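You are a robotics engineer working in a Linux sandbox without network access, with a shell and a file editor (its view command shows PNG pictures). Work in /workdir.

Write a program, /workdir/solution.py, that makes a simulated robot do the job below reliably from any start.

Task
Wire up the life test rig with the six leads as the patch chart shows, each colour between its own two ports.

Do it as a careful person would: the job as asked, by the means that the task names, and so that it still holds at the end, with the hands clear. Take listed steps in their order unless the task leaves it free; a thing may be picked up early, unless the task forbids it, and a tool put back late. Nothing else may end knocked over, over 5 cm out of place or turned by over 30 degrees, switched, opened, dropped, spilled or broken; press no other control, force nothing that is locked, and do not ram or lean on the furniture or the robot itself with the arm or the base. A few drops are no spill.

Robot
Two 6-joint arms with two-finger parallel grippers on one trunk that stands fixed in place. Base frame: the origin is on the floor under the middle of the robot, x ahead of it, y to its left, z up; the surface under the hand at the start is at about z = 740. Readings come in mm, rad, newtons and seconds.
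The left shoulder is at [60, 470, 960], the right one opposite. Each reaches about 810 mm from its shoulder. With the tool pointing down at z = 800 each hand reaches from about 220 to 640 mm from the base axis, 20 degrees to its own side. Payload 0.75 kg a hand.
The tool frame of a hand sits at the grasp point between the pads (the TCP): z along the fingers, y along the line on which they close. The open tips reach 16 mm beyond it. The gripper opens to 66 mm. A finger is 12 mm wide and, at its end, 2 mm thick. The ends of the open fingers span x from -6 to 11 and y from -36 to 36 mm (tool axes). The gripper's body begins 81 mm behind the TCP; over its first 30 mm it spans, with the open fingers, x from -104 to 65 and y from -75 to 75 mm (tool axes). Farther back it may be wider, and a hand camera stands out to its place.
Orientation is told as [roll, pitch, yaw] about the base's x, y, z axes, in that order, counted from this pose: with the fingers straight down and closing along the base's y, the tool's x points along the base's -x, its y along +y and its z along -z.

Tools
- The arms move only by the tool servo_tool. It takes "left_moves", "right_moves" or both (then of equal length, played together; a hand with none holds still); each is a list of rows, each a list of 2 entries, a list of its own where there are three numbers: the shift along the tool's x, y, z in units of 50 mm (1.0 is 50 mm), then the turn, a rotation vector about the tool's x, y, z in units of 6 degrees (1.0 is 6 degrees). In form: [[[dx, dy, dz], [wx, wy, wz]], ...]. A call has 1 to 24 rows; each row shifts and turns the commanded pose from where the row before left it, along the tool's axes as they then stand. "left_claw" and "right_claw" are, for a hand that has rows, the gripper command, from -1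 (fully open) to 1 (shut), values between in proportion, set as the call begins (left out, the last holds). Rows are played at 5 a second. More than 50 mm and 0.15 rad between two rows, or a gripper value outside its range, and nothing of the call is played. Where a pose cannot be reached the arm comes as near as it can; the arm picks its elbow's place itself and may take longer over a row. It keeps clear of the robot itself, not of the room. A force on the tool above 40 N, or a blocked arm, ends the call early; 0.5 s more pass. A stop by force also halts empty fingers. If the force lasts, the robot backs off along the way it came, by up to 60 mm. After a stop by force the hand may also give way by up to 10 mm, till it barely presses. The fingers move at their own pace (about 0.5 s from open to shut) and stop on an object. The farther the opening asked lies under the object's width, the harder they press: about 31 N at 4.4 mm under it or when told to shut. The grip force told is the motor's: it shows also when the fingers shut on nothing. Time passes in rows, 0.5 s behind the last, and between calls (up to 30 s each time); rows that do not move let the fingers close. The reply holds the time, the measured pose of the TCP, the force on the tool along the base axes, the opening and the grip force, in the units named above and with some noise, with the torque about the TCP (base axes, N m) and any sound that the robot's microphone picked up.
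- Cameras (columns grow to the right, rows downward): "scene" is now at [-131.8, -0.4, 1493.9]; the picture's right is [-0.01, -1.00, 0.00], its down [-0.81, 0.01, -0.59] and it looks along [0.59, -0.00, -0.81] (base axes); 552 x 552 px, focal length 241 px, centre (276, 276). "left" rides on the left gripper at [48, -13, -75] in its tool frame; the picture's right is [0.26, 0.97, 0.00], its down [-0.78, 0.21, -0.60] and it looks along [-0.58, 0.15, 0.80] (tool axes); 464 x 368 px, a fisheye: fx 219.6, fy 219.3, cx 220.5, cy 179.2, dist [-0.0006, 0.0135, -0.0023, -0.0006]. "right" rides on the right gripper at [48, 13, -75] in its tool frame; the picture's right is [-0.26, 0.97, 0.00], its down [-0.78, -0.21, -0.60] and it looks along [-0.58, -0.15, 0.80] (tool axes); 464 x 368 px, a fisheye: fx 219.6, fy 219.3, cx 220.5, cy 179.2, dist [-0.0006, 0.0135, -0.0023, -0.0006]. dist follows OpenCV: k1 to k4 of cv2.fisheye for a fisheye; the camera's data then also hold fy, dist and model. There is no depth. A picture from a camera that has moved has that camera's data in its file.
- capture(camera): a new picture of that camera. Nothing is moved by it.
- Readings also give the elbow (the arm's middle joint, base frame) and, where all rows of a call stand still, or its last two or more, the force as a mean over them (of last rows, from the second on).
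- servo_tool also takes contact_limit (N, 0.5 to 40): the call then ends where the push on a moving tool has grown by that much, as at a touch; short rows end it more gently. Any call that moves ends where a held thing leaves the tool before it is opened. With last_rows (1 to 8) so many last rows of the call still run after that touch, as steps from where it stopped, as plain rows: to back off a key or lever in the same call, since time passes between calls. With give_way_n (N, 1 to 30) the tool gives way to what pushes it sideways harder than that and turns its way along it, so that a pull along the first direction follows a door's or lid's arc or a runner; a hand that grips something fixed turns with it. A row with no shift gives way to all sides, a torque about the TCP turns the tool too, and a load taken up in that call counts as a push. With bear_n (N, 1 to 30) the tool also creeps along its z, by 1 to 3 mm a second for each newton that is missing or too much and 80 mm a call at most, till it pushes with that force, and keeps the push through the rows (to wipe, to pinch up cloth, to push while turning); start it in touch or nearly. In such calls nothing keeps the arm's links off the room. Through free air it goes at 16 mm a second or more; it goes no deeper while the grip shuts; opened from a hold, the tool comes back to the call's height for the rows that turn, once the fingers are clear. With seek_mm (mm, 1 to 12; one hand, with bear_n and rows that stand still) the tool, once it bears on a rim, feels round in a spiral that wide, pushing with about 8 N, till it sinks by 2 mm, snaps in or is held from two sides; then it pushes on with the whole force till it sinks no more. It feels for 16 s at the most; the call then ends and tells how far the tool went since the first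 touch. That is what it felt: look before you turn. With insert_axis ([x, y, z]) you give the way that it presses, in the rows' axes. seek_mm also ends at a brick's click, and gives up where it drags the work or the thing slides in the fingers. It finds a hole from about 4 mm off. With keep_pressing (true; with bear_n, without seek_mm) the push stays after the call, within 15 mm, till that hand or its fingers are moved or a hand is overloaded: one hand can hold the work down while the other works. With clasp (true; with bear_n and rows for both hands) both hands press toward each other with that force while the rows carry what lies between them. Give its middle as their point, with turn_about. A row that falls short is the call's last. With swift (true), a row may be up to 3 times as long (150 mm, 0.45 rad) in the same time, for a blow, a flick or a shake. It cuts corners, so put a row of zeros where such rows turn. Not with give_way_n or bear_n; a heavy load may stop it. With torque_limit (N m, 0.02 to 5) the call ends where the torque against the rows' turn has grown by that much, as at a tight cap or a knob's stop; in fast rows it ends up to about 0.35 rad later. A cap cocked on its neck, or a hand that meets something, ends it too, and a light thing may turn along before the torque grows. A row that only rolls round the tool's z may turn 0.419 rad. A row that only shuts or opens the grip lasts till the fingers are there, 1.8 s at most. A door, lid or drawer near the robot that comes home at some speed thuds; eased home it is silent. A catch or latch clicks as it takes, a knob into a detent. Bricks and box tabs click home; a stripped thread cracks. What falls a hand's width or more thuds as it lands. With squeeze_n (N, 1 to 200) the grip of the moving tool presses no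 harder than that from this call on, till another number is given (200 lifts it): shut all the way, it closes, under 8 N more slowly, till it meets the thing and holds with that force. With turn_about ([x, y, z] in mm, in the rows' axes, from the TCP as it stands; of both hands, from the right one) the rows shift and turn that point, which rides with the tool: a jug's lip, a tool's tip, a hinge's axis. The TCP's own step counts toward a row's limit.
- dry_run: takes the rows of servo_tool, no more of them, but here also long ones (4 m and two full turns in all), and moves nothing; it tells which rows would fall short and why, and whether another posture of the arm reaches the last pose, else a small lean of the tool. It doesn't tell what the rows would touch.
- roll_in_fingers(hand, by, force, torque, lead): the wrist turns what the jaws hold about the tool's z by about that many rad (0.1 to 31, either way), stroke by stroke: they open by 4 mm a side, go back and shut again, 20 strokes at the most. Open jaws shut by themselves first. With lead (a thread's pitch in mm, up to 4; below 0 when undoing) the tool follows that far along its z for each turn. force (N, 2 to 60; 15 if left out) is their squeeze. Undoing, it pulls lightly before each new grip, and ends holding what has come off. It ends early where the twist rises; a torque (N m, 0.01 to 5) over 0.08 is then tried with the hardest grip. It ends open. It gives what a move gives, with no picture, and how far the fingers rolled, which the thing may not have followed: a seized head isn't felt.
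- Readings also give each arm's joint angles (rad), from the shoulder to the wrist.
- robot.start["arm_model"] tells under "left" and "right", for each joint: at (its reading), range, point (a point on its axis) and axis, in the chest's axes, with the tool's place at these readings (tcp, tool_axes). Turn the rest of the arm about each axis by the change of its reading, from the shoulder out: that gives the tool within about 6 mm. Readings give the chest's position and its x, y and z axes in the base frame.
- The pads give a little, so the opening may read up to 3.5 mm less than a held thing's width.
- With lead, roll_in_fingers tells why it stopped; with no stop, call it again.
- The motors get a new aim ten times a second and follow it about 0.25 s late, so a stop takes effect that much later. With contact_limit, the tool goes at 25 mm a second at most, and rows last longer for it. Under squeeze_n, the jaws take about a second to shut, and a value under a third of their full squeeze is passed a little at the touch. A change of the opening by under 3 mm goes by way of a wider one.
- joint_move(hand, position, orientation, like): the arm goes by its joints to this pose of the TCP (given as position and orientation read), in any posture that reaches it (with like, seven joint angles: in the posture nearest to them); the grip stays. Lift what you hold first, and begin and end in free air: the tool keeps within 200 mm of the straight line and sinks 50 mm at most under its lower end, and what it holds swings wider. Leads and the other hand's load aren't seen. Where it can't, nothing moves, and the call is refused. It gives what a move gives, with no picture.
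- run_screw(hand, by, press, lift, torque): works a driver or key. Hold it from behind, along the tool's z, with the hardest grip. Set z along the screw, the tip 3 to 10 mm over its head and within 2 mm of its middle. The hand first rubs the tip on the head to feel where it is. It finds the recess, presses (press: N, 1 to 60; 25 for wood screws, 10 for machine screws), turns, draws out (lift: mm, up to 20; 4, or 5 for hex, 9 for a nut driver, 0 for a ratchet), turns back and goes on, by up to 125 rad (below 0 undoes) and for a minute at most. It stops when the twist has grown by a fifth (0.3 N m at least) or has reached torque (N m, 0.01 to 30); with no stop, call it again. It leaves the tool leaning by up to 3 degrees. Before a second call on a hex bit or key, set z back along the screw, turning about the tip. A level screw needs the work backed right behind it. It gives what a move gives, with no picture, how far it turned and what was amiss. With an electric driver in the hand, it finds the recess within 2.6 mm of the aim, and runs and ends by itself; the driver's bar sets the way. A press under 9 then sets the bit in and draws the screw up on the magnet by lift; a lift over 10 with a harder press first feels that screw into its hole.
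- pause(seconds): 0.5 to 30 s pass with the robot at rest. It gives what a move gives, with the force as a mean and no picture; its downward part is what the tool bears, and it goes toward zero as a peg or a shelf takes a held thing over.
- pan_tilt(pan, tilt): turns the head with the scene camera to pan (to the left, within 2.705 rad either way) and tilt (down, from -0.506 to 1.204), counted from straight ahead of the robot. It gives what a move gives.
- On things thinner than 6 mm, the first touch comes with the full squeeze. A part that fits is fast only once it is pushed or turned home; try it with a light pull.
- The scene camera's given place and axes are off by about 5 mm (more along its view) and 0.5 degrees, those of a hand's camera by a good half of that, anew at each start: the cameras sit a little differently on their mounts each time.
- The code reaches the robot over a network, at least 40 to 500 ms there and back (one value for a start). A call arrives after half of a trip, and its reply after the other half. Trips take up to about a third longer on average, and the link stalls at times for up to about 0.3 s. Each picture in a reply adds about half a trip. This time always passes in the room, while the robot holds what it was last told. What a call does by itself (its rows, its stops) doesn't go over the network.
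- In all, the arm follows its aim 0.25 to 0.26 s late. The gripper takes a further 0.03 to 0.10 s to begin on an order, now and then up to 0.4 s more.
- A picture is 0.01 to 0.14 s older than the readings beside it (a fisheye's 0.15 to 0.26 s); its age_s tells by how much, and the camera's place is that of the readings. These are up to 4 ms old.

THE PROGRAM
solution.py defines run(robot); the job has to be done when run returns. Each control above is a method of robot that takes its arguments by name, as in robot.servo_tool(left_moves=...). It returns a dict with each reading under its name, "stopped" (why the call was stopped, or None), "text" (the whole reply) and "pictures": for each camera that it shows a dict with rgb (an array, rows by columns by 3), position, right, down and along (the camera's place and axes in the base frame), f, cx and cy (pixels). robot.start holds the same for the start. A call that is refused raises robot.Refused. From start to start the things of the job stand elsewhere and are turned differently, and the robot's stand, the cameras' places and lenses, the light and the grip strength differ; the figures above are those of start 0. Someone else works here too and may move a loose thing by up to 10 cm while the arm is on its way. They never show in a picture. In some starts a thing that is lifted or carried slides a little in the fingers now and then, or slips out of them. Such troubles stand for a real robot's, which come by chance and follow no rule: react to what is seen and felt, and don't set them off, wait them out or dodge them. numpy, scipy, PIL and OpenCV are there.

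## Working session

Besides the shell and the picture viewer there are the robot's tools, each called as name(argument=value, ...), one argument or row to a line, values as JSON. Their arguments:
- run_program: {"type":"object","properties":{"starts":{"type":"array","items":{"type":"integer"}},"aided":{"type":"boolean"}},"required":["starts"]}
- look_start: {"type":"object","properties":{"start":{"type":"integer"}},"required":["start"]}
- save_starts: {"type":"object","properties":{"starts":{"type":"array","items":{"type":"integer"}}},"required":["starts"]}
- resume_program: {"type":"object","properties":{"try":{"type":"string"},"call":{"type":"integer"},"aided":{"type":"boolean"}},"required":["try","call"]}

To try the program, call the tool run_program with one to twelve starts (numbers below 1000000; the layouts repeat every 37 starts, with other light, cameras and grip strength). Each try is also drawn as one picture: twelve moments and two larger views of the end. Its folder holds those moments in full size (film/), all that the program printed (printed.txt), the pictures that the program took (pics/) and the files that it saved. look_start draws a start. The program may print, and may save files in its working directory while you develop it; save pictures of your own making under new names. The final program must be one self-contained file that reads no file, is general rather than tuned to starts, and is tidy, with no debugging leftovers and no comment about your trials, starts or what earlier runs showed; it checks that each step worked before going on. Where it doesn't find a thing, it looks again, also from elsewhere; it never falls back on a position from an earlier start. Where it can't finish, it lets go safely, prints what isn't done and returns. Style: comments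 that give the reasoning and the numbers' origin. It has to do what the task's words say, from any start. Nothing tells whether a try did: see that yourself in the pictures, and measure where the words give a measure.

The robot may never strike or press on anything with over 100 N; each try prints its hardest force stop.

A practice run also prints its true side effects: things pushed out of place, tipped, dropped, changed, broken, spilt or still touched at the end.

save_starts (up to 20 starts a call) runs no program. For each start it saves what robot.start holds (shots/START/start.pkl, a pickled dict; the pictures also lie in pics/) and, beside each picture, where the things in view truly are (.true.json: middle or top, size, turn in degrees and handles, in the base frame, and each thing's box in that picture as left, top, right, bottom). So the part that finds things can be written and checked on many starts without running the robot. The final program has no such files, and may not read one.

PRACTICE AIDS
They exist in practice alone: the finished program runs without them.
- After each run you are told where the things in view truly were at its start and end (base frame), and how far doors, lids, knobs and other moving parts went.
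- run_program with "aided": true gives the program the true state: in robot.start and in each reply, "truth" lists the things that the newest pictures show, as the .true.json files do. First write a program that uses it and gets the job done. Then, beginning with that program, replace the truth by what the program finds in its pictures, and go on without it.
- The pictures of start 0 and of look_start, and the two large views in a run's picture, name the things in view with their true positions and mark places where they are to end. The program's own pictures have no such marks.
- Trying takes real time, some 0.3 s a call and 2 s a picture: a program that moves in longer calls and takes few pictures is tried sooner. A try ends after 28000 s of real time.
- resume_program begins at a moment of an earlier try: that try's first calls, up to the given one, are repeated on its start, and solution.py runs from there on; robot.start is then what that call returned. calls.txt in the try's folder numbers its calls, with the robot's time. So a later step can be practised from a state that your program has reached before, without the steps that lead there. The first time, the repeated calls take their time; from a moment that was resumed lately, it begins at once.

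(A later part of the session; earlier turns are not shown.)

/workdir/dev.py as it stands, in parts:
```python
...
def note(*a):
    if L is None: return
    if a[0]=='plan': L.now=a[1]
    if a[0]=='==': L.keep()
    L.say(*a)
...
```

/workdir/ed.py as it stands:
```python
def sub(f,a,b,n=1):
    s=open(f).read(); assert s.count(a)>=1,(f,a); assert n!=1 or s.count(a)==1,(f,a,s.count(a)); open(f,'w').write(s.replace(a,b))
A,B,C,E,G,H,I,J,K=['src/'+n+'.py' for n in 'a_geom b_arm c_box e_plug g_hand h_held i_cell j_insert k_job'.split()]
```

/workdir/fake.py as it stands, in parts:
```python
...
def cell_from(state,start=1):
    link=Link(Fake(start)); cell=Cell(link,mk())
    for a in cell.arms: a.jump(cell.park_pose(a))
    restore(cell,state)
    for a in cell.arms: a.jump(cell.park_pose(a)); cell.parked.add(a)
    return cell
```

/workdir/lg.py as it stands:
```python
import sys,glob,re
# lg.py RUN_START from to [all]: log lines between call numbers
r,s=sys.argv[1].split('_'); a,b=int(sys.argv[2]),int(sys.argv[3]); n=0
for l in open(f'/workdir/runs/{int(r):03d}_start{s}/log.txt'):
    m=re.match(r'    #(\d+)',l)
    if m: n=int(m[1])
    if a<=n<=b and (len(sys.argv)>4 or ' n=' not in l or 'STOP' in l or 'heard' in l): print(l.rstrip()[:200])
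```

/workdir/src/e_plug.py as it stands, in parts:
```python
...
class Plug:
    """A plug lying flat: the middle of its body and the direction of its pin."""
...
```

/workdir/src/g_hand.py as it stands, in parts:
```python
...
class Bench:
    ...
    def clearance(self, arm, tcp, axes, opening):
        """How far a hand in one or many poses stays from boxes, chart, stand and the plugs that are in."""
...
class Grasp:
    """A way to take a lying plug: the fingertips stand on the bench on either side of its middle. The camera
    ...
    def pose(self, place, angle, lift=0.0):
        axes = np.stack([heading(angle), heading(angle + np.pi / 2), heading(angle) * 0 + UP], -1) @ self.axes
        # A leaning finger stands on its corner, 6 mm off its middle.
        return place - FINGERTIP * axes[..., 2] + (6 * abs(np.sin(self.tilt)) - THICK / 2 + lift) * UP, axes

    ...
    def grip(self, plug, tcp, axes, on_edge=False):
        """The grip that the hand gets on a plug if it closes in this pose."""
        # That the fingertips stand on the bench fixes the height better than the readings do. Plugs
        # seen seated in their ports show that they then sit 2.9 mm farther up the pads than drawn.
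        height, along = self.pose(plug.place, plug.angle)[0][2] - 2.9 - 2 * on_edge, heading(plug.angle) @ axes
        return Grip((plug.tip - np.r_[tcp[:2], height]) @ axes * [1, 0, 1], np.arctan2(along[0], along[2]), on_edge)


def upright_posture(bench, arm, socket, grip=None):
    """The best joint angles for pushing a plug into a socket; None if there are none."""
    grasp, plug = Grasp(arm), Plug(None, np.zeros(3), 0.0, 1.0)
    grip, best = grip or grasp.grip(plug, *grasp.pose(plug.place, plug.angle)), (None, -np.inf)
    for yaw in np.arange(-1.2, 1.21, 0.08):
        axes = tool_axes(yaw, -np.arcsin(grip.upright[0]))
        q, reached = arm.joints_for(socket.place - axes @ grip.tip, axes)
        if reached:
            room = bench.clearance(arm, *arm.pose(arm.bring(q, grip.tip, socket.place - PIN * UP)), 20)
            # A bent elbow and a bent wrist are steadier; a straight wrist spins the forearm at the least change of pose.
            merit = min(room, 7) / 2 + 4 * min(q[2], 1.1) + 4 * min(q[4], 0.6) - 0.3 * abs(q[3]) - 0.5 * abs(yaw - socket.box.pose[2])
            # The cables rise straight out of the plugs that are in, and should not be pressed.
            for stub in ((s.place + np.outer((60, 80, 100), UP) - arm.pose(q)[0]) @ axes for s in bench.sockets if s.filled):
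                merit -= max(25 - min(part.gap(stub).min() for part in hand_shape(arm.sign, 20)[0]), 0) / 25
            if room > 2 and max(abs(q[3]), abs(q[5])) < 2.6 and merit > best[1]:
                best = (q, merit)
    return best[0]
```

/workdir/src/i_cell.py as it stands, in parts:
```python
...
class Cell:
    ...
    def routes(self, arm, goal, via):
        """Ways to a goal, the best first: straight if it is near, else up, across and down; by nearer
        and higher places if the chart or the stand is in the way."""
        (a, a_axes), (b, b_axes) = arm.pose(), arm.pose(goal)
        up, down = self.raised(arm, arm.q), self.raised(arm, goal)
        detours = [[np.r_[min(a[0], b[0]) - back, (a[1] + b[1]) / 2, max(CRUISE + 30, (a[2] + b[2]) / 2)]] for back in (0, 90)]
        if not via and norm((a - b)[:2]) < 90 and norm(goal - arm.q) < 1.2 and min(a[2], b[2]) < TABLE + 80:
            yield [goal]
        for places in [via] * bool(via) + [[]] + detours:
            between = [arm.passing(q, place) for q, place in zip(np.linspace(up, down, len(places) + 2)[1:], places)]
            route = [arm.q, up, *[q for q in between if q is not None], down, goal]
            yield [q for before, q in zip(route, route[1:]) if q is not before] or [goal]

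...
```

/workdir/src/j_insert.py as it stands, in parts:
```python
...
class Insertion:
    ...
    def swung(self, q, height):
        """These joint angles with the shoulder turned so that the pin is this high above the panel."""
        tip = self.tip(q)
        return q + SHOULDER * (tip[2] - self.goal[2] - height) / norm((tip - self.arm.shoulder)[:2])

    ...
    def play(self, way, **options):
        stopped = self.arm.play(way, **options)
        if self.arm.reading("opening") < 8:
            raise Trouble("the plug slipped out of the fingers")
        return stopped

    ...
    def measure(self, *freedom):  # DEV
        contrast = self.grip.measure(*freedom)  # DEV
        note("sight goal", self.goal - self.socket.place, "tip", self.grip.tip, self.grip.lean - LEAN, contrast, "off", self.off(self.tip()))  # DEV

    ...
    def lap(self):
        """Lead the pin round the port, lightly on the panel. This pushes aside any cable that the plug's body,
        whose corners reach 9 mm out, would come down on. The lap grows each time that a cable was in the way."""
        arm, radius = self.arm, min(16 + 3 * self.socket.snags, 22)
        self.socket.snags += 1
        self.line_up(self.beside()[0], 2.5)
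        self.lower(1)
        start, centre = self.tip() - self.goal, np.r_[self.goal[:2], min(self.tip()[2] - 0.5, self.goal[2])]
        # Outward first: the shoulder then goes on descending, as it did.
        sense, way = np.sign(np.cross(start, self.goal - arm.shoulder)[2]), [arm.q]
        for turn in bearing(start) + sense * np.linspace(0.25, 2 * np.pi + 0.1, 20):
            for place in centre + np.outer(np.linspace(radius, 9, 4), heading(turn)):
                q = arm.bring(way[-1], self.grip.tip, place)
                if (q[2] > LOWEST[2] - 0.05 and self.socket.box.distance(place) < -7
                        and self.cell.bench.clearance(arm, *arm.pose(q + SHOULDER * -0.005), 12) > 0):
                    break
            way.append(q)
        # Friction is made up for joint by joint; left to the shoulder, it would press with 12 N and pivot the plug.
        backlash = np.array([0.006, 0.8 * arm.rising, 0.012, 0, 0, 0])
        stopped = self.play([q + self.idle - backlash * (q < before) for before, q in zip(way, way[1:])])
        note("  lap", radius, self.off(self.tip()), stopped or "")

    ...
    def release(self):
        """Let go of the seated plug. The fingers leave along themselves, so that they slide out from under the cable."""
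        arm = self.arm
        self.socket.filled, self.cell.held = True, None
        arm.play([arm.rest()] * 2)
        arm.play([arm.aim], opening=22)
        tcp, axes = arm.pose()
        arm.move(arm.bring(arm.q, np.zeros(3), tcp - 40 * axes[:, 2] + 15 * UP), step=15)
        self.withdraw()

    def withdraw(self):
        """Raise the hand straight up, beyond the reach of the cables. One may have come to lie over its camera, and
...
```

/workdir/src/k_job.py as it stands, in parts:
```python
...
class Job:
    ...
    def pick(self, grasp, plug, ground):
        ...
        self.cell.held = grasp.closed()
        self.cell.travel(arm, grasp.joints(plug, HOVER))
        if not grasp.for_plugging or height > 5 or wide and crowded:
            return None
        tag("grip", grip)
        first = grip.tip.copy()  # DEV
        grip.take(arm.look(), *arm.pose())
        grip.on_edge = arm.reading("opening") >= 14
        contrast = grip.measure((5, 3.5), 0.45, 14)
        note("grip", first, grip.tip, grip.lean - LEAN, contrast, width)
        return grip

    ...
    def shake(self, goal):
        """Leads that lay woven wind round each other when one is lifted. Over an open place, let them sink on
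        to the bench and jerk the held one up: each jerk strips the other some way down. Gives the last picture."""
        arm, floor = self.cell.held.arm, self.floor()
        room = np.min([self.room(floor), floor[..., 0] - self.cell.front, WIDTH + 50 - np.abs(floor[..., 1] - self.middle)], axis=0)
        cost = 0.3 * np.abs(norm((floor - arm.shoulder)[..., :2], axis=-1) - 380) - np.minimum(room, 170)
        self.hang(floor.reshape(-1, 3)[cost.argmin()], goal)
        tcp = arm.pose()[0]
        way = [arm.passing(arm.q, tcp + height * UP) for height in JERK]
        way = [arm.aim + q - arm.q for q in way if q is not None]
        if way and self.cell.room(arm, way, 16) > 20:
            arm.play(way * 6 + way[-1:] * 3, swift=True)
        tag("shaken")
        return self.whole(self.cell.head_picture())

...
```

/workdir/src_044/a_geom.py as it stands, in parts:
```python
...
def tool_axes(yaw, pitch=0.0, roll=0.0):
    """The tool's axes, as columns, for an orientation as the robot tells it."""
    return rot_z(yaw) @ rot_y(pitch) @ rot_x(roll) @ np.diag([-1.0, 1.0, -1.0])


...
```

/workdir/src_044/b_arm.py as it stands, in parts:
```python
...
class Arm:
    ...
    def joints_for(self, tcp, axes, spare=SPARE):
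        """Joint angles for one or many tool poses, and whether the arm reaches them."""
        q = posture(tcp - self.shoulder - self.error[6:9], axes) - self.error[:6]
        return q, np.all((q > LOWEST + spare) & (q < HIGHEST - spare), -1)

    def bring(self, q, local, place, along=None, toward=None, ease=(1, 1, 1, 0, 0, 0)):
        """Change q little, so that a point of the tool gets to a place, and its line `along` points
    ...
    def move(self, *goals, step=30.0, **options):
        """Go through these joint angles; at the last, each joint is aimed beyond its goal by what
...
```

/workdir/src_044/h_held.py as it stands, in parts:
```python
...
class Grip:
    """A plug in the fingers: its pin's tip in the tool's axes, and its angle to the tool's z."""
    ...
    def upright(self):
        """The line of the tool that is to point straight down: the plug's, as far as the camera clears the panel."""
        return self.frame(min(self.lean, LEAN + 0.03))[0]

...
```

```bash
cd /workdir && cat > t_askew.py <<'E'
from fake import *
cell=cell_from('runs/044_start29/state124.pkl',29); arm=cell.arms[0]; b=cell.bench
s=[x for x in b.sockets if x.box.name=='battery' and x.name=='NEG'][0]
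print(s.place,[x.pose for x in b.boxes],[a.error[:6] for a in cell.arms],[str(x) for x in b.sockets if x.filled])
for arm in cell.arms:
  print(arm.side,'nominal',upright_posture(b,arm,s))
  for tip,l in (((24,0.85,29.5),-0.15),((20.3,.47,30.1),-0.34),((21.7,.67,29.2),-0.22),((26,0,28.7),0),((25,0,29),-0.08)):
    g=Grip(tip,LEAN+l); print(l,upright_posture(b,arm,s,g))
    if arm.side=='left':
      for yaw in np.arange(-1.2,0.2,0.16):
        axes=tool_axes(yaw,-np.arcsin(g.upright[0])); q,r=arm.joints_for(s.place-axes@g.tip,axes)
        if not np.isnan(q).any(): print('     ',round(yaw,2),q,r,round(b.clearance(arm,*arm.pose(arm.bring(q,g.tip,s.place-PIN*UP)),20),1))
E
python t_askew.py; python lg.py 44_29 222 800 | grep -n  "^grip\|TROUBLE\|^plan\|^insert\|PECK\|FEEL\|sight goal" | head -24
```

```text
[587.18 -27.97 800.1 ] [array([431.76, -55.41,  -0.11]), array([588.96,  18.74,   0.2 ]), array([ 555.32, -181.75,   -0.01])] [array([ 0.  , -0.01,  0.  , -0.03, -0.05, -0.06]), array([-0.02,  0.  , -0.  ,  0.06,  0.01,  0.01])] []
left nominal [-0.86  1.06  0.84  0.83  0.56 -0.97]
-0.15 None
      -1.2 [-0.66  1.23  0.44 -0.47  0.9   0.81] False 7.5
      -1.04 [-0.7   1.13  0.63 -0.36  0.73  0.62] False 7.5
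      -0.88 [-0.73  1.09  0.71 -0.16  0.64  0.32] False 7.5
      -0.72 [-0.77  1.08  0.72  0.09  0.62 -0.03] False 7.5
      -0.56 [-0.81  1.11  0.67  0.33  0.68 -0.36] False 7.5
      -0.4 [-0.85  1.17  0.55  0.48  0.81 -0.61] False 7.5
-0.34 None
-0.22 None
      -1.04 [-0.7   1.23  0.4  -0.26  0.91  0.51] False 5.5
      -0.88 [-0.74  1.17  0.52 -0.11  0.81  0.27] False 5.5
      -0.72 [-0.77  1.16  0.54  0.08  0.79 -0.01] False 5.5
      -0.56 [-0.81  1.19  0.48  0.25  0.85 -0.28] False 5.5
0 [-0.86  1.06  0.84  0.84  0.56 -0.97]
      -1.2 [-0.64  1.1   0.76 -0.81  0.66  1.16] True 8.7
      -1.04 [-0.68  1.04  0.89 -0.72  0.48  0.98] True 8.8
      -0.88 [-0.73  1.01  0.96 -0.42  0.34  0.59] True 8.8
      -0.72 [-0.77  1.    0.97  0.18  0.31 -0.12] False 8.8
      -0.56 [-0.82  1.02  0.93  0.66  0.4  -0.7 ] True 8.8
      -0.4 [-0.86  1.06  0.84  0.84  0.56 -0.97] True 8.7
      -0.24 [-0.9   1.15  0.67  0.88  0.76 -1.09] False 8.7
-0.08 [-0.83  1.08  0.77  0.55  0.59 -0.63]
      -1.2 [-0.65  1.15  0.62 -0.61  0.77  0.96] False 8.0
      -1.04 [-0.69  1.08  0.77 -0.49  0.6   0.76] True 8.0
      -0.88 [-0.73  1.04  0.84 -0.24  0.49  0.41] True 8.0
      -0.72 [-0.77  1.04  0.85  0.12  0.46 -0.06] True 8.1
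      -0.56 [-0.81  1.06  0.81  0.44  0.53 -0.48] True 8.0
      -0.4 [-0.85  1.1   0.71  0.62  0.67 -0.76] False 8.0
      -0.24 [-0.89  1.21  0.51  0.7   0.87 -0.9 ] False 8.0
right nominal [ 0.88  0.95  1.06 -1.12  0.61  1.43]
-0.15 [ 0.84  0.96  0.97 -0.74  0.63  1.  ]
-0.34 [ 0.74  1.    0.81 -0.12  0.74  0.1 ]
-0.22 [ 0.8   0.95  0.96 -0.48  0.59  0.64]
0 [ 0.88  0.95  1.06 -1.12  0.61  1.43]
-0.08 [ 0.85  0.94  1.05 -0.91  0.57  1.17]
2:grip (26.5 0.00 28.8) (23.3 -1.01 29.1) -0.15 5.24 11.70
3:TROUBLE the plug sits askew in the fingers
17:plan black lead in battery NEG left (280 346) 1.39 0.65 0.00 None
23:grip (27.4 -0.00 29.6) (25.7 1.49 28.8) -0.03 4.48 11.90
24:insert (-0.86 1.08 0.78 0.74 0.61 -0.87)
32:sight goal (0.66 -0.26 1.23) tip (25.4 -0.00 27.8) -0.00 5.21 off (1.55 -13.1 9.0)
36:sight goal (1.05 -0.41 1.25) tip (25.9 -0.50 27.4) 0.03 5.35 off (-0.54 -14.0 0.44)
37:FEEL 1.06
38:sight goal (1.05 -0.41 1.25) tip (25.7 -0.33 28.5) 0.06 5.47 off (0.41 -13.8 -0.10)
50:PECK 13.56 True 13.56 seen (0.84 0.30 0.75) (0.00 0.00 0.00) 0
52:sight goal (1.12 -0.57 1.44) tip (25.6 0.06 28.2) 0.06 4.51 off (0.43 0.30 -13.7)
58:plan black lead in counter COM left (580 240) 1.39 0.17 0 [(307 27.2) 2.81 right]
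69:plan black lead in counter COM right (304 26.1) 2.76 -0.17 0 [(307 -213) -3.73 right]
79:plan black lead in counter COM right (309 -211) -3.08 0.65 0.00 None
85:grip (26.6 -0.00 28.9) (24.7 1.35 28.5) -0.06 5.26 11.80
86:insert (0.85 0.71 1.51 -1.28 0.62 1.75)
88:sight goal (-0.24 -0.09 0.01) tip (25.8 0.86 27.9) -0.00 5.87 off (4.9 12.2 11.1)
92:sight goal (0.20 0.06 0.12) tip (25.9 1.23 27.2) 0.03 6.00 off (1.31 11.1 0.71)
93:FEEL 1.54
94:sight goal (0.20 0.06 0.12) tip (25.6 1.01 28.7) 0.06 6.24 off (2.67 10.9 0.00)
108:PECK 14.04 True 14.04 seen (-0.24 1.31 -0.81) (0.00 0.00 0.00) 0
110:sight goal (0.10 -0.14 0.43) tip (26.2 1.00 28.4) 0.09 5.59 off (-0.83 0.12 -14.0)
117:plan white lead in counter 1 right (471 -368) -3.14 0.65 0.00 None
123:grip (28.6 -0.00 29.5) (26.6 0.91 29.6) -0.07 5.28 11.80
```

```bash
cd /workdir && cat > e1.py <<'E'
from ed import *
sub(G,'''    """The best joint angles for pushing a plug into a socket; None if there are none."""
    grasp, plug = Grasp(arm), Plug(None, np.zeros(3), 0.0, 1.0)
''','''    """The best joint angles for pushing a plug into a socket; None if there are none. As long as
    the grip is not known, more of the joints' ranges is kept to spare."""
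    grasp, plug, spare = Grasp(arm), Plug(None, np.zeros(3), 0.0, 1.0), SPARE / 2 if grip else SPARE
''')
sub(G,"arm.joints_for(socket.place - axes @ grip.tip, axes)","arm.joints_for(socket.place - axes @ grip.tip, axes, spare)")
s=open(J).read(); i=s.index("        self.withdraw()")
s=s[:i]+'''        # A cable may have come to lie over the camera, and would drag a box along if the hand left sideways.
        # Pulled straight up, beyond its reach, it slips off or comes unplugged, which the next survey finds.
        if arm.move(self.swung(arm.q, 200)):
            note("HOOKED")
            self.cell.jolted = True
'''
open(J,'w').write(s)
sub(I,"(a, a_axes), (b, b_axes) = arm.pose(), arm.pose(goal)","a, b = arm.pose()[0], arm.pose(goal)[0]")
sub(I,"""            tcp, axes = arm.pose()
            aside""","""            tcp = arm.pose()[0]
            aside""")
sub(J,"""        stopped = self.play([q + self.idle - backlash * (q < before) for before, q in zip(way, way[1:])])
        note("  lap", radius, self.off(self.tip()), stopped or "")""","""        self.play([q + self.idle - backlash * (q < before) for before, q in zip(way, way[1:])])
        note("  lap", radius, self.off(self.tip()))""")
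sub(K,"""        contrast = grip.measure((5, 3.5), 0.45, 14)
        note("grip", first, grip.tip, grip.lean - LEAN, contrast, width)""","""        grip.measure((5, 3.5), 0.45, 14)
        note("grip", first, grip.tip, grip.lean - LEAN, width)""")
E
python e1.py; grep -n "least_squares" src/*.py | cut -c1-150; grep -n "\.measure(" src/*.py | cut -c1-140; cut -c1-200 src/l_run.py | grep -v '^    "[A-Za-z0-9+/=!#$%&()*;<>?@^_`{|}~-]\{60,\}' | head -70
```

```text
src/a_geom.py:9:from scipy.optimize import least_squares, linear_sum_assignment, minimize
src/j_insert.py:86:        self.measure((5, 1.5), 0.3, 20)
src/j_insert.py:112:        contrast = self.grip.measure(*freedom)  # DEV
src/j_insert.py:158:            self.measure((3, 1), 0.15, 20)
src/j_insert.py:168:                self.measure((1, 0.6), 0.12, 0)
src/j_insert.py:274:            self.measure((1, 1), 0.09, 29)
src/j_insert.py:341:            self.measure((5, 1), 0.3, 29)
src/k_job.py:346:        grip.measure((5, 3.5), 0.45, 14)
# ---------------------------------------------------------------------------
# The three boxes: depth, width and height, the ports' pitch and the x of their
# row, as measured in pictures of the hand cameras. The print on each panel is
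# traced from such pictures too, and kept as a PNG of one bit.
# ---------------------------------------------------------------------------
BOXES = [
    ("sample", (96.3, 219.5, 45.1), 43.33, -10.93, ("EARTH", "FEED", "A", "B", "C"), """
        iVBORw0KGgoAAAANSUhEUgAAA3AAAAGQAQAAAADHSr/RAAAIQUlEQVR42u2dS67bNhSGKRCIOgiqaQdF1WV0dJWlZAl32EFqKc0gwyypCrqJDlV0AwQ6YQGCLB+Sr0T9
        8iUjyWnS8wP2tRXmfOTh+9gWGSORSCQSiUQikUgkEolEIpFIJBKJRPoPqQx/XlY/2efXyj61ptfsUhvBCqNYaVQ7HIere8YKxYwxorRP9p19Np19KFbZF/Zh5IE4m/VC
        F86oszwE3Ef70Ky27+tjcc0TrvY499L86XGtLfLRODHhFMLJ03Bj6WbOnPJwNM7McbZM/r0qjDTKtR9xAu59V5uy95eMvTKwV4Xpa8XqI2lXXGcb6ei0WjP/3j6VinH3
        8tiWaXEOMxajUhOOcRleHl06HeMYC09n4PQNHDPsXFx5Ps5AXHcObtlUSjnh+rvhfMsUx+NmHUHNnOkKZsw5uLHuzF/qinPjWRi+zsMZ3zhGnLCjpz4L1wdc/4STdvD0
        s/sZHcFannDVhKvChHRG6caJe4HjvvLOxHVzZ9rKk6fh/PS6aJlu1XciLu53tnj6RGfOx8ww61TmNFwfD9Hu5Vm4bj0jWHFz4qgSTa/jlPcV4OBsLu+Cm0rH/d/iLjjb
        dLh2TaU4bTaXy25uF7Tl4Tj98yOazXWpuN3dHT6q+A1IcGYYKKcZwe9L9NGlszbfmutsLiOcOnoVvcaNM4Jh/v0JpdNLnBxxzfHTax1w2g//V5zfwroL/Qk4C5twrusV
        wm9htZ0PHOpyaBzn3W+afcO+dy8ffvnQT5c/ujZ6ZACHRCKRSCQSiUQikUgkEolEIpFIJBKJRCKRSCQSiUQikUgkEolEIpFIJBLpyxGH9wOoxl80LuV+37jLgP9BCbgK
        77hQhp8mfboBfx3kgxtko4Y2MgyE6wK4AtnwP6HZY8A7yKjV1QbZ8L9H6pBhbGDAVQeKbdDtMlw51lnOMDBmY5VlXw6FyrEuc4aBMRurLPtyGFgOucPAmI2Vl0uDstyg
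        LOcYmLIhkNtWWXa3J1k1zRwDUzYkctsqywZ5KMfAlFoht8Wpg9tiD2UYuJZaI7fFHgpuiz2UYeBaagPdJlNwGQaupcapFXJb7KEMA0+pO1RLCrkt9lCGgauTIw+NqXUK
        rkU4Dg1s4XDqGlZIhoGrk6MKGVObFJxBuBIa2MLh1A2skAwD11raSN09j8sx8JRaoEaRg0sxkJe6RfWfh+M3U/fP43IMPKWWx+LqLFydj5OH4wxq3V8wbngeV2bhynNx
        A+EI92m4/3M3/6xj5oG4O813d57NP9Na5U4rsTuvM3NS31xF5+H6YxftfAuXsaO4uQNK3JLc2p59+oarOGA7eXP3mojL2FpjXN7evL4ROMgIBSQZ2IxTNKiWcFylgm7b
        CnTkRGFuRI1Swzj8RowpIyaWZmDyEI6gZUT80gxMHsIrpox4ZpqByUNw1tVp0doMA5OHYJkVbFbDDgNjlnF0R6SFvjMMjFnGvX+AWd5lgE13ywQ2OuR4tctAsNEhGwo6
        XuwywMa7gAIbA/REt8uA/wdU6ALmrRI7DZBIJBKJRCKRSJ9fLY4loMVuvfE9sQwVW4EZuEfYfbQP34pyDbDQp+Hw/m6vN0uQ48Zk7V4PweGP/+XdcHwrFJCjCrTBBgZs
        yq1AxzG4HoVgzCm4rl7j7KXS7L3JO7Drjray14dVSndMTAJuPPLLnZ8m460/wrk78ZcrXGMTpgxjhb8xfTgXRfOo7zQbOL7CtcZlIg3nTjUTrgnwqHU1KCSGcfAqGqeM
        +X2GW7Su5h+MK9Y4tbrauHv2OxcPzmmP7OXCmU1w5qLyGgG+DQpxbkSJrrbuDD9hqe5oNilZM8cNE27u/1a0GTi2bGdmwmmHUxOu/9afimAb+CM37xeGLE4m4ly23rAY
        V0s3ds9xejzyyx2zwRVbFMe6OA1XgNnADdkB987W1YRTAcma3uPquX3rYpnUMgsUDHWJLa5r+0qxDVwlF0a2cP3zOG/UuovVfSnmOH4DpxCuTMGpgLtYHN/ElWpupK8V
        HjO7uPdiXOtw1Q0cj3B6jfujWk01W7jLZcLpWd3NWuYcxzEOflLTw7p78zA5U4djMwKue+EOgHnlcHpupKt00koM4Zx51dhCeZypzVO/s2OXNSMjXOlOEYU4kYKzmZI1
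        a7q2czgznVY4+MOdXBB/hfPnOyUsazFOeZzlzHHhgJcB4KpNXFrpVCFr6zUd4d5m41SaMwNOAVwP6q7S4NxLuM7caCpcNlfc2wXONRUR4eptXJ/UEbgvhmS+I7TTbO7B
        7iQkhOshbngepwKudUPVdVTh4ZgZ2M1rA5Y7YRATSaOK+x1RUyxwevw8BQxiDVovhxkhHfdg/TjDqSWuVM90sUZPa4XnZwSHc6PmDZxMwbUqab6rhlJcbBtZ4rjC8127
        C2fr2M0FFzuMRbj54kFEOIFwjUpZq2g3OLfW8jauEfP/sInTCPdmhesKcVksHjzu2u/srDREOJmCCwu/NlpnGouTD4vZPOCmMXNZVzk4v6yNVtG6Zkw8sLLng8X9MMcJ
        sIrG392AOL/8jR3/nX28jjroDBdtSdyHxU0qTuH2stoBjTi53nD5/94m4hI3XEVUOhmNTI1K6Xd+JC0TcEyFScif6lksWoof5ldLsTCIKRDvq1KiVI/28aMp+vLvD2+Y
        +XURK9nCcYBzW6tdkYcNnBucVt2jMrowe3FdONkTTK8SRY32hXFu4QSKie0LUlUB1yUsHo4IwfmCbeD69fi/N8DoV/WrxQqO+B0QPr2FOyE47PsAhziFIq0744s3cAIF
        u3YGa8NGGX5h8pyPLZxexMXoSkYikUgkEolEIpFIJBKJRPo69C9qy8OEimxX5gAAAABJRU5ErkJggg=="""),
    ("battery", (94.7, 147.5, 60.1), 45.45, -10.89, ("EARTH", "POS", "NEG"), """
        iVBORw0KGgoAAAANSUhEUgAAAlgAAAGQAQAAAABaTiM1AAAIHUlEQVR42u2cPc7kNhKGKdMLZssLGOYVHDowwKv4GBsMhjR8AB/BV9HAF5GxgVMBThRoxa0ii9RPswWq
        WzMY7NYbdH+tGT3iT7FYlMQSgsVisVgsFovFYrFYLBaL9b8htRyPyGFMf5gwtlK6SLFhSIBy3AViuLC0smTo4TOECX9oPF3jgS6ExMA/fCNLY4kknaiRaMZ4CRBCFXwP
        jaxYOzwhts2MH1NmjbG5qMwNcsjSVBGDpbOFNad2i98tilc3VKEDa4n/Hlobv4ssS42isaausEJq+lT/BsOKLLdjjdTkWG9J39dY0RzwrLCyevz+LdW/xSQS63cirKzJ
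        YFl1mLqLrFnFjt+yRrjCGM1PNxoYseDiEw2CjlhDHIkm1rOR9XdkjVvWEFnImKCHPR1pYH2KNjGICquLLLSxNpaKVTJ9sirkbFmzsGinrnVAZteysnpiicyy/YssubLc
        Aj0MP74XL7Dwh4xWHlmWWOJVltqwAh2+yAorS2SWCSK8zoJiHFjjFVZ0C2TtyNJbln+DZXcsHX55hSWTbds5+da3WOpGlk4+ytzBMskPI2t+nUWNnuYHvaTpcWUN11lu
        ySw7vVsumk/BIN5myQ1rfJOl6BwYQO5dVp5qwEm8zTI0BYLzSg5ZJpZ/gWVpmgdE2LLECywyCXT2B9Z02e5ziNWFP99ldfmULvw7tZwkX3jdR8vSLBTUEYvmDnWFtUYM
        OdiS23nI+AssXaKiHcvlufbKvG1K5OcooJR53g5XYwAbxIGVYxMT1qmqjeU2rEVkny0jy+d5pZW1rEuHlaVjXNiXgd/AAgsKVZaNrLE5xoxBllgjeFNYECoCQ8Fv28qC
        oDstCDyx5nw4xvwQ3/vWOBrPGbu8kEJLm8kmUnx/Za2AK6ElsqYKy19awyArdKEsxjQx83roytoqsn5dWbn/yzrtwpovsn5ZWXLLmq6tRY91pHhHlO7QpVsus7rc/7nJ
        ZWg1iXjZINZ+FM7nAZCDz2Y3Lb2CEoG164Ntqz/Iqv7RWqymOwV8W4nFYrFYLBaLxWKxWCwWi8VisVgsFovF+mok689hdf0xqD19dGjqz63r70N35480XfVB7JP3ofXp
        k+mu/rD5yfvQ9vTpu6o/BH/yDNqdvnKt6w/6XfUSmzcG6h1Tfdpcf/4vw+njdxdqxe7q7yWo89cCQrXY+V2HWoOEs26stHJ+B6PSI887MhVgrhdgrDbuU8tPBVjqBZiq
        jfvUKFIBQr0Ac7VxnxoFsXwTqztnmTrLVatOrOmc1VcrE6od9ZRlX2DNZ2b/0DVUmWPVU6c/NfzPwBqrlTlWXZ+zwguscM6amljmFRY1zLEZz1ndSyz/xVhzE8u+wtL1
        7j1nyZdYPbOY9cVZd9r95xiPX6vPuYP1Ofz9LfPQnfPj1xoD3Bnn3Mm6My68M169M46+M76/c91x53roznXarevHO9e15vJ6e/oi9wGe3J948i76+f2JJ/dNnryLfn7f
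        5Nb7OXfeZxK6fvin+uFLG69YLBaLxWKxvi79nGImHwMq/w6J4kQbgzZXgrMPQnwjxH9iQNq1btF0KX6NwWRXAvMOvlVPqYx06zbUFNjLkjbHE8sLPcrEcq15jNLaQZfP
        gSJR+DXGdUcs7djMGmJ8nz8Taygs2bwPNa21bPz/ppQAN7ZmlmreH5tYLrJsWDftrizdvG83TLj5Gy6MW9OnvJsfjyXWgpkSXFtHQsNgfp8xbr8fKQ9FYaXVBVnydjUw
        5dK7TR9Dh9kZM9VgWoCBcm3EFQWwUjaumbLFbJcQs5C4XXzBzbM/in8Wlpll3JOOLD1uWbHJodpdEA8sFfsKDGb+ILTPLD3jOEysLq90lpUF+OU4WOBSuEE3fEpN2q8s
        FTZJKI4sbJB/HVkTsYYQ/tqxFhVzWO1YYWU9Lq9cnxKZjG5Qoduy1KLiwO7duGH53PY1lo8pHExvBrmIQ7mINW1YfWFVlueCWDD+wTIzy2F76eh2ertUWN0zFiB8ZLkq
        q1QHWAPZapXlYzYGLFcHY8Vv+5FYpow7ubjI6p+w+swaIsv2q60WVi6YXOyYxuNQZS0xCYkZEusTnYYZFBILSlKci1wMsaYqC+zLGW8m2yMrFwGH50QsWfy9XPSUWDOO
        nx/6R9ZHYIHlbFlugUFPrK7cpZBQ1A3reB8CWYvBNhG7cqEvJNY6S8hZbVgP+c4wd1mwVdaQWD3lK0usZcfaT0Q42OAY9vuR1WdW2covF7ls2v6BFdM3FJZ3K8sXlsqJ
        DMANGWDNf4xVlkgscBEd2r1dWYLsS5QUMRKq9vtq93XWaD6FHSvGACuLhiSywjoe3SML7Ge0nlimX2OTeFJk6czC9H/Ff3VV1mS981tWyrlWWKqw3IZ1zMECba8mBSyL
        rI8b/5UI3Y617FmH3DDgNBV4GwsOAvrx48bnxERI5A/Wctmw8fdHVljU0M0wioYHlowBE+ZjkI8sV2XpXsxG6DoLyobEwjLUjzEsOLSXBZYXH4xQg0DWOj+mtoIT0yex
        dFjn7WM+PTB4Bd7jWyF7mO6+E2rHGtAaMHvLjhU9EJjcQ54/WQ3I0lDCgGlBX6bn3I8KWUMshG/MM5NYbs5h056FE7wOrYlAEsuGv8O0yZACLBk2cWFb3E8Z0zaRJrVX
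        ZnnZnBsmsXSJfbMvxBxBidW1x6t9vn2+i8nRDkZKVdoc36f2SqsEtZk70KZkainbmkqnuMTdGgasGf6FMv+o5vQ3nix5KCus3bMDX490TrXkJRWLxWKxWCwWi8Visf5P
        9V8uLesMKjfAhAAAAABJRU5ErkJggg=="""),
    ("counter", (91.7, 178.0, 60.0), 42.21, -8.80, ("COM", "1", "2", "3"), """
        iVBORw0KGgoAAAANSUhEUgAAAtAAAAGQAQAAAACvnGrAAAAIgUlEQVR42u2cP47cNhTGyTAAGwNKE8BFYPkILrcIohwjXXwEl1sYSwUuXOYIOUc6pXKZK8iVy6izDAhk
        HklpPFp9pKj17GaTvG+hnZmn0Y+S+O89kiMhWCwWi8VisVgsFovFYrFYD6RqWN69Dv+nxsqPo3L6d/fW1u8n7Y3N1Lz50F99RW9/FOLqmdqBarfozfzaCaHcbfVCSGTM
        ni86QG+MA0pvyKNrhN6mN6L0xkeEHhLo6iLomtGMfuTo6R8+60kj9CfnLL1Yg9B/Fpz1SNsgGvqiofcz2tKHiYwDvQ7NjPbGuIOwsuCsBzqop9eeSF2gndLzOwwZTURP
        YYsnMkRjHt1Tm9bTQS29bxf0MBt9Wt4Y0N64nEgXjXl0Rwf4zR8cqSE9RcaYXryKgFThRJYd0z5a0RcD2sZzWxvDFtAddWJxRzTuolv6MnVPhNWf0S1R4g5v1AtahB0i
        pKn30b5DFU8lEdQkwt2c0bTDzmlGdHtCR+M++kr6bRLPCT3MaPGdiOgXMb0Tmg6xMc19tCXXgzZCj2qU5HtE9A8n4+SNY7zpwogr4YkTpVmAviGKFZ7g/2b0YpyU32b0
        MzLfEPZajOJaFqDpjy5wCqc3RbSlKw9GGYxyRjd0hYbAdDGSKu4emmotXbmNV65XaEfp2XO0Ed/Tjmu6TwNt+2givKZSNnqKpk8BTcYbeWYcQ6k37RWVkVd0IoM6gL7W
        a3T7Wp4ZI9q133i0ugN6oO0zWgG0r0nPD6DbDXrKoX2FeaUvgBbBuEY7QttDaDFUOfR0hn5Zgh5nyqskukqgzXgv6Of/GrQ9il6VkGL0C5+Njw0918Y2GmGVOYpGFf3L
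        0SNCjwgd2hBf0ceS5klGyrrlO6V3jhYH0TcAvU5vRlPPSFm4tHzjbgfm0XMHdruXOXU9C9r3Mq/mLroIne4byTDqU49uQm98fQhNHN9xn/XosTeOpmFB3xD8dex05bCP
        9ge4U9d9cnFuxKk/V8Ps4oinoYsmH4T685eqAP093dQXdPUvKWv6Be2NI6F7HYyLi+OL3+zClaC/OXlx08qdDJ7abJwdM7n4fIu3tuepzjVs7amqxXgbvbivVYnrDvzr
        dmWsFydYBSe/nb9ZHBUsAcDw2biJCnTYYmhSl8YyMY45xTI9jmWqk7EolhnCQYYO8qNlbgmT4raKwMYzo//2LtqHh9ZHgbRR5Yhobxx/jIReuiW4a0LcSPUqbrvRbkux
        61sKaininapbgfSnD/Tv1yXafU8f/qKN3tqfedCCh1oYzejHUK6Hi6DhgP6QMB6e4Sic9tiZPNG9+Hb56sdlXgaiVRiuPNedZpd0Z41+P01Pwif1x7uOZ9xYLBaLxWKx
        WCwWi8VisVgsFovFYrFYLJaIS5w2knBi0q+y28h0SXSDJmXheiBozCz6l86B04ZGgyZZydgm0H76t0XGzXUqNDUsM/PFNdpXoblraNSZCXSDDmjQATVaPODTswk0XG1g
        0AHQ2KSnucNvCS24gdsDgrEF6bkumYsbikIU6RAlM+9fIYpGFIUoMrNaoUaUClE0oqjMGosGUWpEqRBFZxadNIjSIEqNKFUGbRClQQdAY0zPJov1Bm3SaIvQLtE4AYpD
        FIMoMT3YQElIKUebNFohioTLVByiGOdS1VEhygG0S6M1oihEkZCSWeGjEaUcLY+iNaIoRMmhq8ughwy6uxta3RXd7xpz6Bqhqxx6QOjxP4fu74bWjxA97BoZ/S/Ixsug
        uaLnGtXj6H+oK7jHDuwe0Flnods1ljgL9+DiqMugu4d1J+Vl0O3Duu4Cok0abSH6gWOZmfKFwZ196JC0RujyQFpnAukKlUudRveoXgyZQYsWHdAVGGVm0EKhHD4w1OLS
```

```bash
cd /workdir && cat src/a_geom.py src/d_survey.py
```

```text
import base64
import contextlib
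import functools
import itertools

import cv2
import numpy as np
from scipy import ndimage
from scipy.optimize import least_squares, linear_sum_assignment, minimize
from scipy.spatial import ConvexHull
from scipy.spatial.transform import Rotation

# ---------------------------------------------------------------------------
# Geometry. Lengths are in mm and angles in rad, in the base frame.
# ---------------------------------------------------------------------------
rad = np.radians
norm = np.linalg.norm
UP = np.array([0.0, 0.0, 1.0])
TABLE = 740.0  # height of the bench top


def rot_x(a):
    return np.array([[1, 0, 0], [0, np.cos(a), -np.sin(a)], [0, np.sin(a), np.cos(a)]])


def rot_y(a):
    return np.array([[np.cos(a), 0, np.sin(a)], [0, 1, 0], [-np.sin(a), 0, np.cos(a)]])


def rot_z(a):
    return np.array([[np.cos(a), -np.sin(a), 0], [np.sin(a), np.cos(a), 0], [0, 0, 1]])


def rot_of(vector):
    return cv2.Rodrigues(np.array(vector, float))[0]


def vector_of(rotation):
    return Rotation.from_matrix(rotation).as_rotvec()


def wrap(a):
    return (a + np.pi) % (2 * np.pi) - np.pi


def unit(v):
    return v / (norm(v, axis=-1, keepdims=True) + 1e-12)


def heading(a):
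    return np.stack([np.cos(a), np.sin(a), np.zeros_like(a, float)], -1)


def bearing(v):
    return np.arctan2(v[..., 1], v[..., 0])


def tool_axes(yaw, pitch=0.0, roll=0.0):
    """The tool's axes, as columns, for an orientation as the robot tells it."""
    return rot_z(yaw) @ rot_y(pitch) @ rot_x(roll) @ np.diag([-1.0, 1.0, -1.0])


class View:
    """A picture with its lens, seen from a pose (axes: right, down, along)."""

    def __init__(self, picture, position=None, axes=None):
        self.picture = picture
        self.rgb = picture["rgb"]
        if position is None:
            position = picture["position"]
            u, _, vt = np.linalg.svd(np.array([picture[k] for k in ("right", "down", "along")]).T)
            axes = u @ vt
        self.position, self.axes = np.array(position, float), axes
        self.focal = np.array([picture["f"], picture.get("fy", picture["f"])])
        self.centre = np.array([picture["cx"], picture["cy"]])
        self.dist = picture["dist"] if picture.get("model") == "fisheye" else None

    def moved(self, change):
        """The same picture from a pose shifted by change[:3] and turned by change[3:]."""
        return View(self.picture, self.position + change[:3], rot_of(change[3:]) @ self.axes)

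    def stretch(self, angle):
        a, k = angle * angle, self.dist
        return 1 + a * (k[0] + a * (k[1] + a * (k[2] + a * k[3])))

    def pixels(self, points):
        v = (np.asarray(points, float) - self.position) @ self.axes
        if self.dist is None:
            return self.centre + self.focal * v[..., :2] / np.maximum(v[..., 2:], 1e-3)
        r = np.hypot(v[..., :1], v[..., 1:2]) + 1e-9
        angle = np.minimum(np.arctan2(r, v[..., 2:]), 1.7)
        return self.centre + self.focal * v[..., :2] * (angle * self.stretch(angle) / r)

    def rays(self, pixels):
        p = (np.asarray(pixels, float) - self.centre) / self.focal
        if self.dist is None:
            return unit(np.concatenate([p, np.ones_like(p[..., :1])], -1)) @ self.axes.T
        r = np.hypot(p[..., :1], p[..., 1:]) + 1e-9
        angle = r
        for _ in range(4):
            angle = r / self.stretch(angle)
        return np.concatenate([p * np.sin(angle) / r, np.cos(angle)], -1) @ self.axes.T

    def on_level(self, pixels, z):
        """Where the pixels' rays meet the level plane at height z."""
        d = self.rays(pixels)
        return self.position + d * (z - self.position[2]) / np.minimum(d[..., 2:], -1e-3)

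    def shows(self, pixels, margin=0):
        """Which pixels lie in the picture; a fisheye's image circle ends 1.1 rad off its axis."""
        size = np.array(self.rgb.shape[1::-1])
        ok = np.all((pixels >= margin) & (pixels <= size - 1 - margin), -1)
        if self.dist is not None:
            ok &= norm(pixels - self.centre, axis=-1) < 1.1 * self.focal[0] - margin
        return ok

    def sample(self, image, points):
        """Values of an image at a two-dimensional array of points in space."""
        uv = self.pixels(points).astype(np.float32)
        return cv2.remap(image, uv, None, cv2.INTER_LINEAR, borderMode=cv2.BORDER_REPLICATE)

    def grey(self):
        return self.rgb.astype(np.float32).mean(2)


class Solid:
    """A convex thing, given by its corners."""

    def __init__(self, corners):
        self.planes = np.unique(ConvexHull(corners).equations.round(6), axis=0)

    def heights(self, points):
        return np.asarray(points) @ self.planes[:, :3].T + self.planes[:, 3]

    def gap(self, points):
        """How far points lie outside, at least."""
        return functools.reduce(np.maximum, (points @ plane[:3] + plane[3] for plane in self.planes))

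    def hides(self, eye, points, margin=0.0):
        start, end = self.heights(eye) - margin, self.heights(points) - margin
        crossing = start / np.where(np.abs(start - end) < 1e-9, 1e-9, start - end)
        enters = np.where(start > 0, np.where(end > 0, 2, crossing), 0).max(-1)
        leaves = np.where((start <= 0) & (end > 0), crossing, 1).min(-1)
        return enters < leaves


def corners(xs, ys, zs):
    return np.array(list(itertools.product(xs, ys, zs)), float)
class Survey:
    """The boxes' poses and both arms' errors, fitted together to the print seen by the hands."""

    def __init__(self, boxes, arms):
        self.boxes, self.arms, self.sights = boxes, arms, []
        self.first = np.array([b.pose for b in boxes])
        self.estimate = np.zeros(3 * len(boxes) + len(arms) * len(ARM_SPREAD))

    def add(self, arm, view, found):
        owners = np.array([self.boxes.index(f[0]) for f in found])
        own, pixels = np.array([f[1] for f in found]), np.array([f[2] for f in found])
        points = np.array([b.to_base(c) for b, c, _, _ in found])
        # Beyond the fitted errors a camera's pose scatters by about 1 mm and 0.3 degrees, which
        # moves all marks of one picture together.
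        scatter = np.stack([(view.moved(d).pixels(points) - view.pixels(points)).ravel()
                            for d in np.diag([1.0] * 3 + [0.005] * 3)], -1)
        cov = np.diag(np.repeat(pixel_error([f[3] for f in found]), 2) ** 2) + scatter @ scatter.T
        self.sights.append((arm, arm.q.copy(), view.picture, owners, own, pixels, np.linalg.inv(np.linalg.cholesky(cov))))

    def split(self, x):
        return self.first + x[:self.first.size].reshape(-1, 3), x[self.first.size:].reshape(len(self.arms), -1)

    def misses(self, x):
        poses, errors = self.split(x)
        rows = []
        for arm, q, picture, owners, own, pixels, whiten in self.sights:
            points = np.stack([b.to_base(own, p) for b, p in zip(self.boxes, poses)])[owners, np.arange(len(own))]
            seen = arm.view(picture, q, errors[self.arms.index(arm)]).pixels(points)
            rows.append((whiten @ (seen - pixels).ravel()).reshape(-1, 2))
        return np.concatenate(rows)

    def fit(self, rounds=8):
        # The head camera placed the boxes to about 10 mm and 3 degrees.
        spread = np.r_[np.tile([10, 10, 0.05], len(self.boxes)), np.tile(ARM_SPREAD, len(self.arms))]
        self.estimate = solve(self.misses, spread, self.estimate, rounds)
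        poses, errors = self.split(self.estimate)
        for box, pose in zip(self.boxes, poses):
            box.pose = pose
        for arm, error in zip(self.arms, errors):
            arm.error = error
```

```bash
cd /workdir && sed -i 's/from scipy.optimize import least_squares, linear_sum_assignment, minimize/from scipy.optimize import linear_sum_assignment, minimize/' src/a_geom.py && tail -22 src/l_run.py | cut -c1-170 | tail -21; python dups.py; python t_smoke.py 44 s; python t_smoke2.py | tail -5; python t_askew.py | grep -v '^     ' | head -8; python build.py final final_try.py; python build.py dev
```

```text
        mw6h3UClorL+eVq30QO8IQgtBED70mY6slcBXa0qscJtTjG6FU3X+GJHt/0L0Fuj76PqrhnuA+2fWtVSFafT/zL0iNCh9YjougRtEHr7pEI9zYVHeHRbhh6LBkTugsar
        7voEuvV46mWbAjQasZFoVOw4WgG0Qmv2AtodQWvQw2rgLNxCmwJ0BV0Im0f/1ptmH13fBf1rb+p9dAM8QXhDxjN01dsCNPLBNMrGFXooQEvkOepk4ZvRugQNn42sXKo2
        LuhP0z5aJ+ZwM20IoVUJusLe3fZaVm0IXes+ui5tDm+hx310gycFGgu7gtnbM7IEbbD/X0M0dWCxKyhCJ6KWyqK+sennvpGay120TE5IoR7dLOhfCtAq4f4jNPkhPTkR
        /kG8ogCNmlTf3m/R3htyPd2o8JBs1++iK3j/e4Q23rOjsJbKZRG6RmUvgT7zVMkf2UU3FveWtcv61y15f2t0W4622ahgi+6K/BtfIEGS57FM2+yjYbGmswM16TwCE3dG
        u7d4vKGbm1sj6rY6g/1EZfgpqoxfo7IwpSq/rwgeo1bnklgAbwuj3aTkA6PhWn48n3oZtD44HnIAfXQU5wBaHBx7OoJuDg7GlZcQPK54UNJlfmTCYrFYLBaLxWKxWCwW
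        i8W6vP4GH9OSWOdAy+kAAAAASUVORK5CYII="""),
]


def run(robot):
    cell = Cell(Link(robot), [Box(*figures) for figures in BOXES])
    try:
        cell.prepare()
    except Trouble as trouble:
        print(f"not done: no lead is wired, since {trouble}")
        return
    Job(cell).work()
    for socket in cell.bench.sockets:
        if not socket.filled:
            print(f"not done: {socket}")
    print(f"{cell.link.seated} of {len(cell.bench.sockets)} plugs have snapped in")
{}
44 black | r t0 0.2 lay (251 -379) 2.9 239 | r t0 0.6 lay (311 181) 1.0 48 land d280 | l bNEG b1 | l t0 0.2 lay (311 321) 2.1  | l cCOM b1 cpu 5.4 sim 189
44 white land d280 | r c1 b1 | r t0 0.2 lay (371 -399) -1.9  | r sC b1 cpu 1.7 sim 69
44 yellow | l t0 0.2 lay (291 141) -1.6 147 | r t0 -0.4 lay (291 -379) 2.9 220 land d276 | r c2 b1 | r sA b1 cpu 4.4 sim 168
44 blue | l t0 0.2 lay (291 141) -1.6 146 | r t0 -0.4 lay (291 -379) 2.9 220 land d245 | r c3 b1 | r sB b1 cpu 4.5 sim 168
44 red land d274 | l bPOS b1 | l sFEED b1 cpu 1.4 sim 65
44 green | r t0 0.6 lay (311 181) 1.0 39 land d260 | l bEARTH b1 | l sEARTH b1 cpu 3.8 sim 142
swift rows 1168
the black lead in battery NEG does not go quite home
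the black lead in battery NEG does not go quite home
Counter({'  miss': 447, '  push': 370, '  entry': 293, 'sight goal': 239, 'FEEL': 91, 'PECK': 89, '  eased': 53, '  lap': 38, '  pull': 26, 'standing': 19, '  straighten': 17, 'the plug has pivoted in the fingers': 14, '  draw': 14, 'the plug does not go in': 6, 'ok': 5})
[587.18 -27.97 800.1 ] [array([431.76, -55.41,  -0.11]), array([588.96,  18.74,   0.2 ]), array([ 555.32, -181.75,   -0.01])] [array([ 0.  , -0.01,  0.  , -0.03, -0.05, -0.06]), array([-0.02,  0.  , -0.  ,  0.06,  0.01,  0.01])] []
left nominal [-0.86  1.06  0.84  0.83  0.56 -0.97]
-0.15 [-0.77  1.08  0.72  0.09  0.62 -0.03]
-0.34 None
-0.22 None
0 [-0.86  1.06  0.84  0.84  0.56 -0.97]
-0.08 [-0.83  1.08  0.77  0.55  0.59 -0.63]
right nominal [ 0.88  0.95  1.06 -1.12  0.61  1.43]
never used: set()
undefined: {'refusal', 'trouble'} longest line 147
final_try.py 2227 lines
solution.py 2359 lines
```

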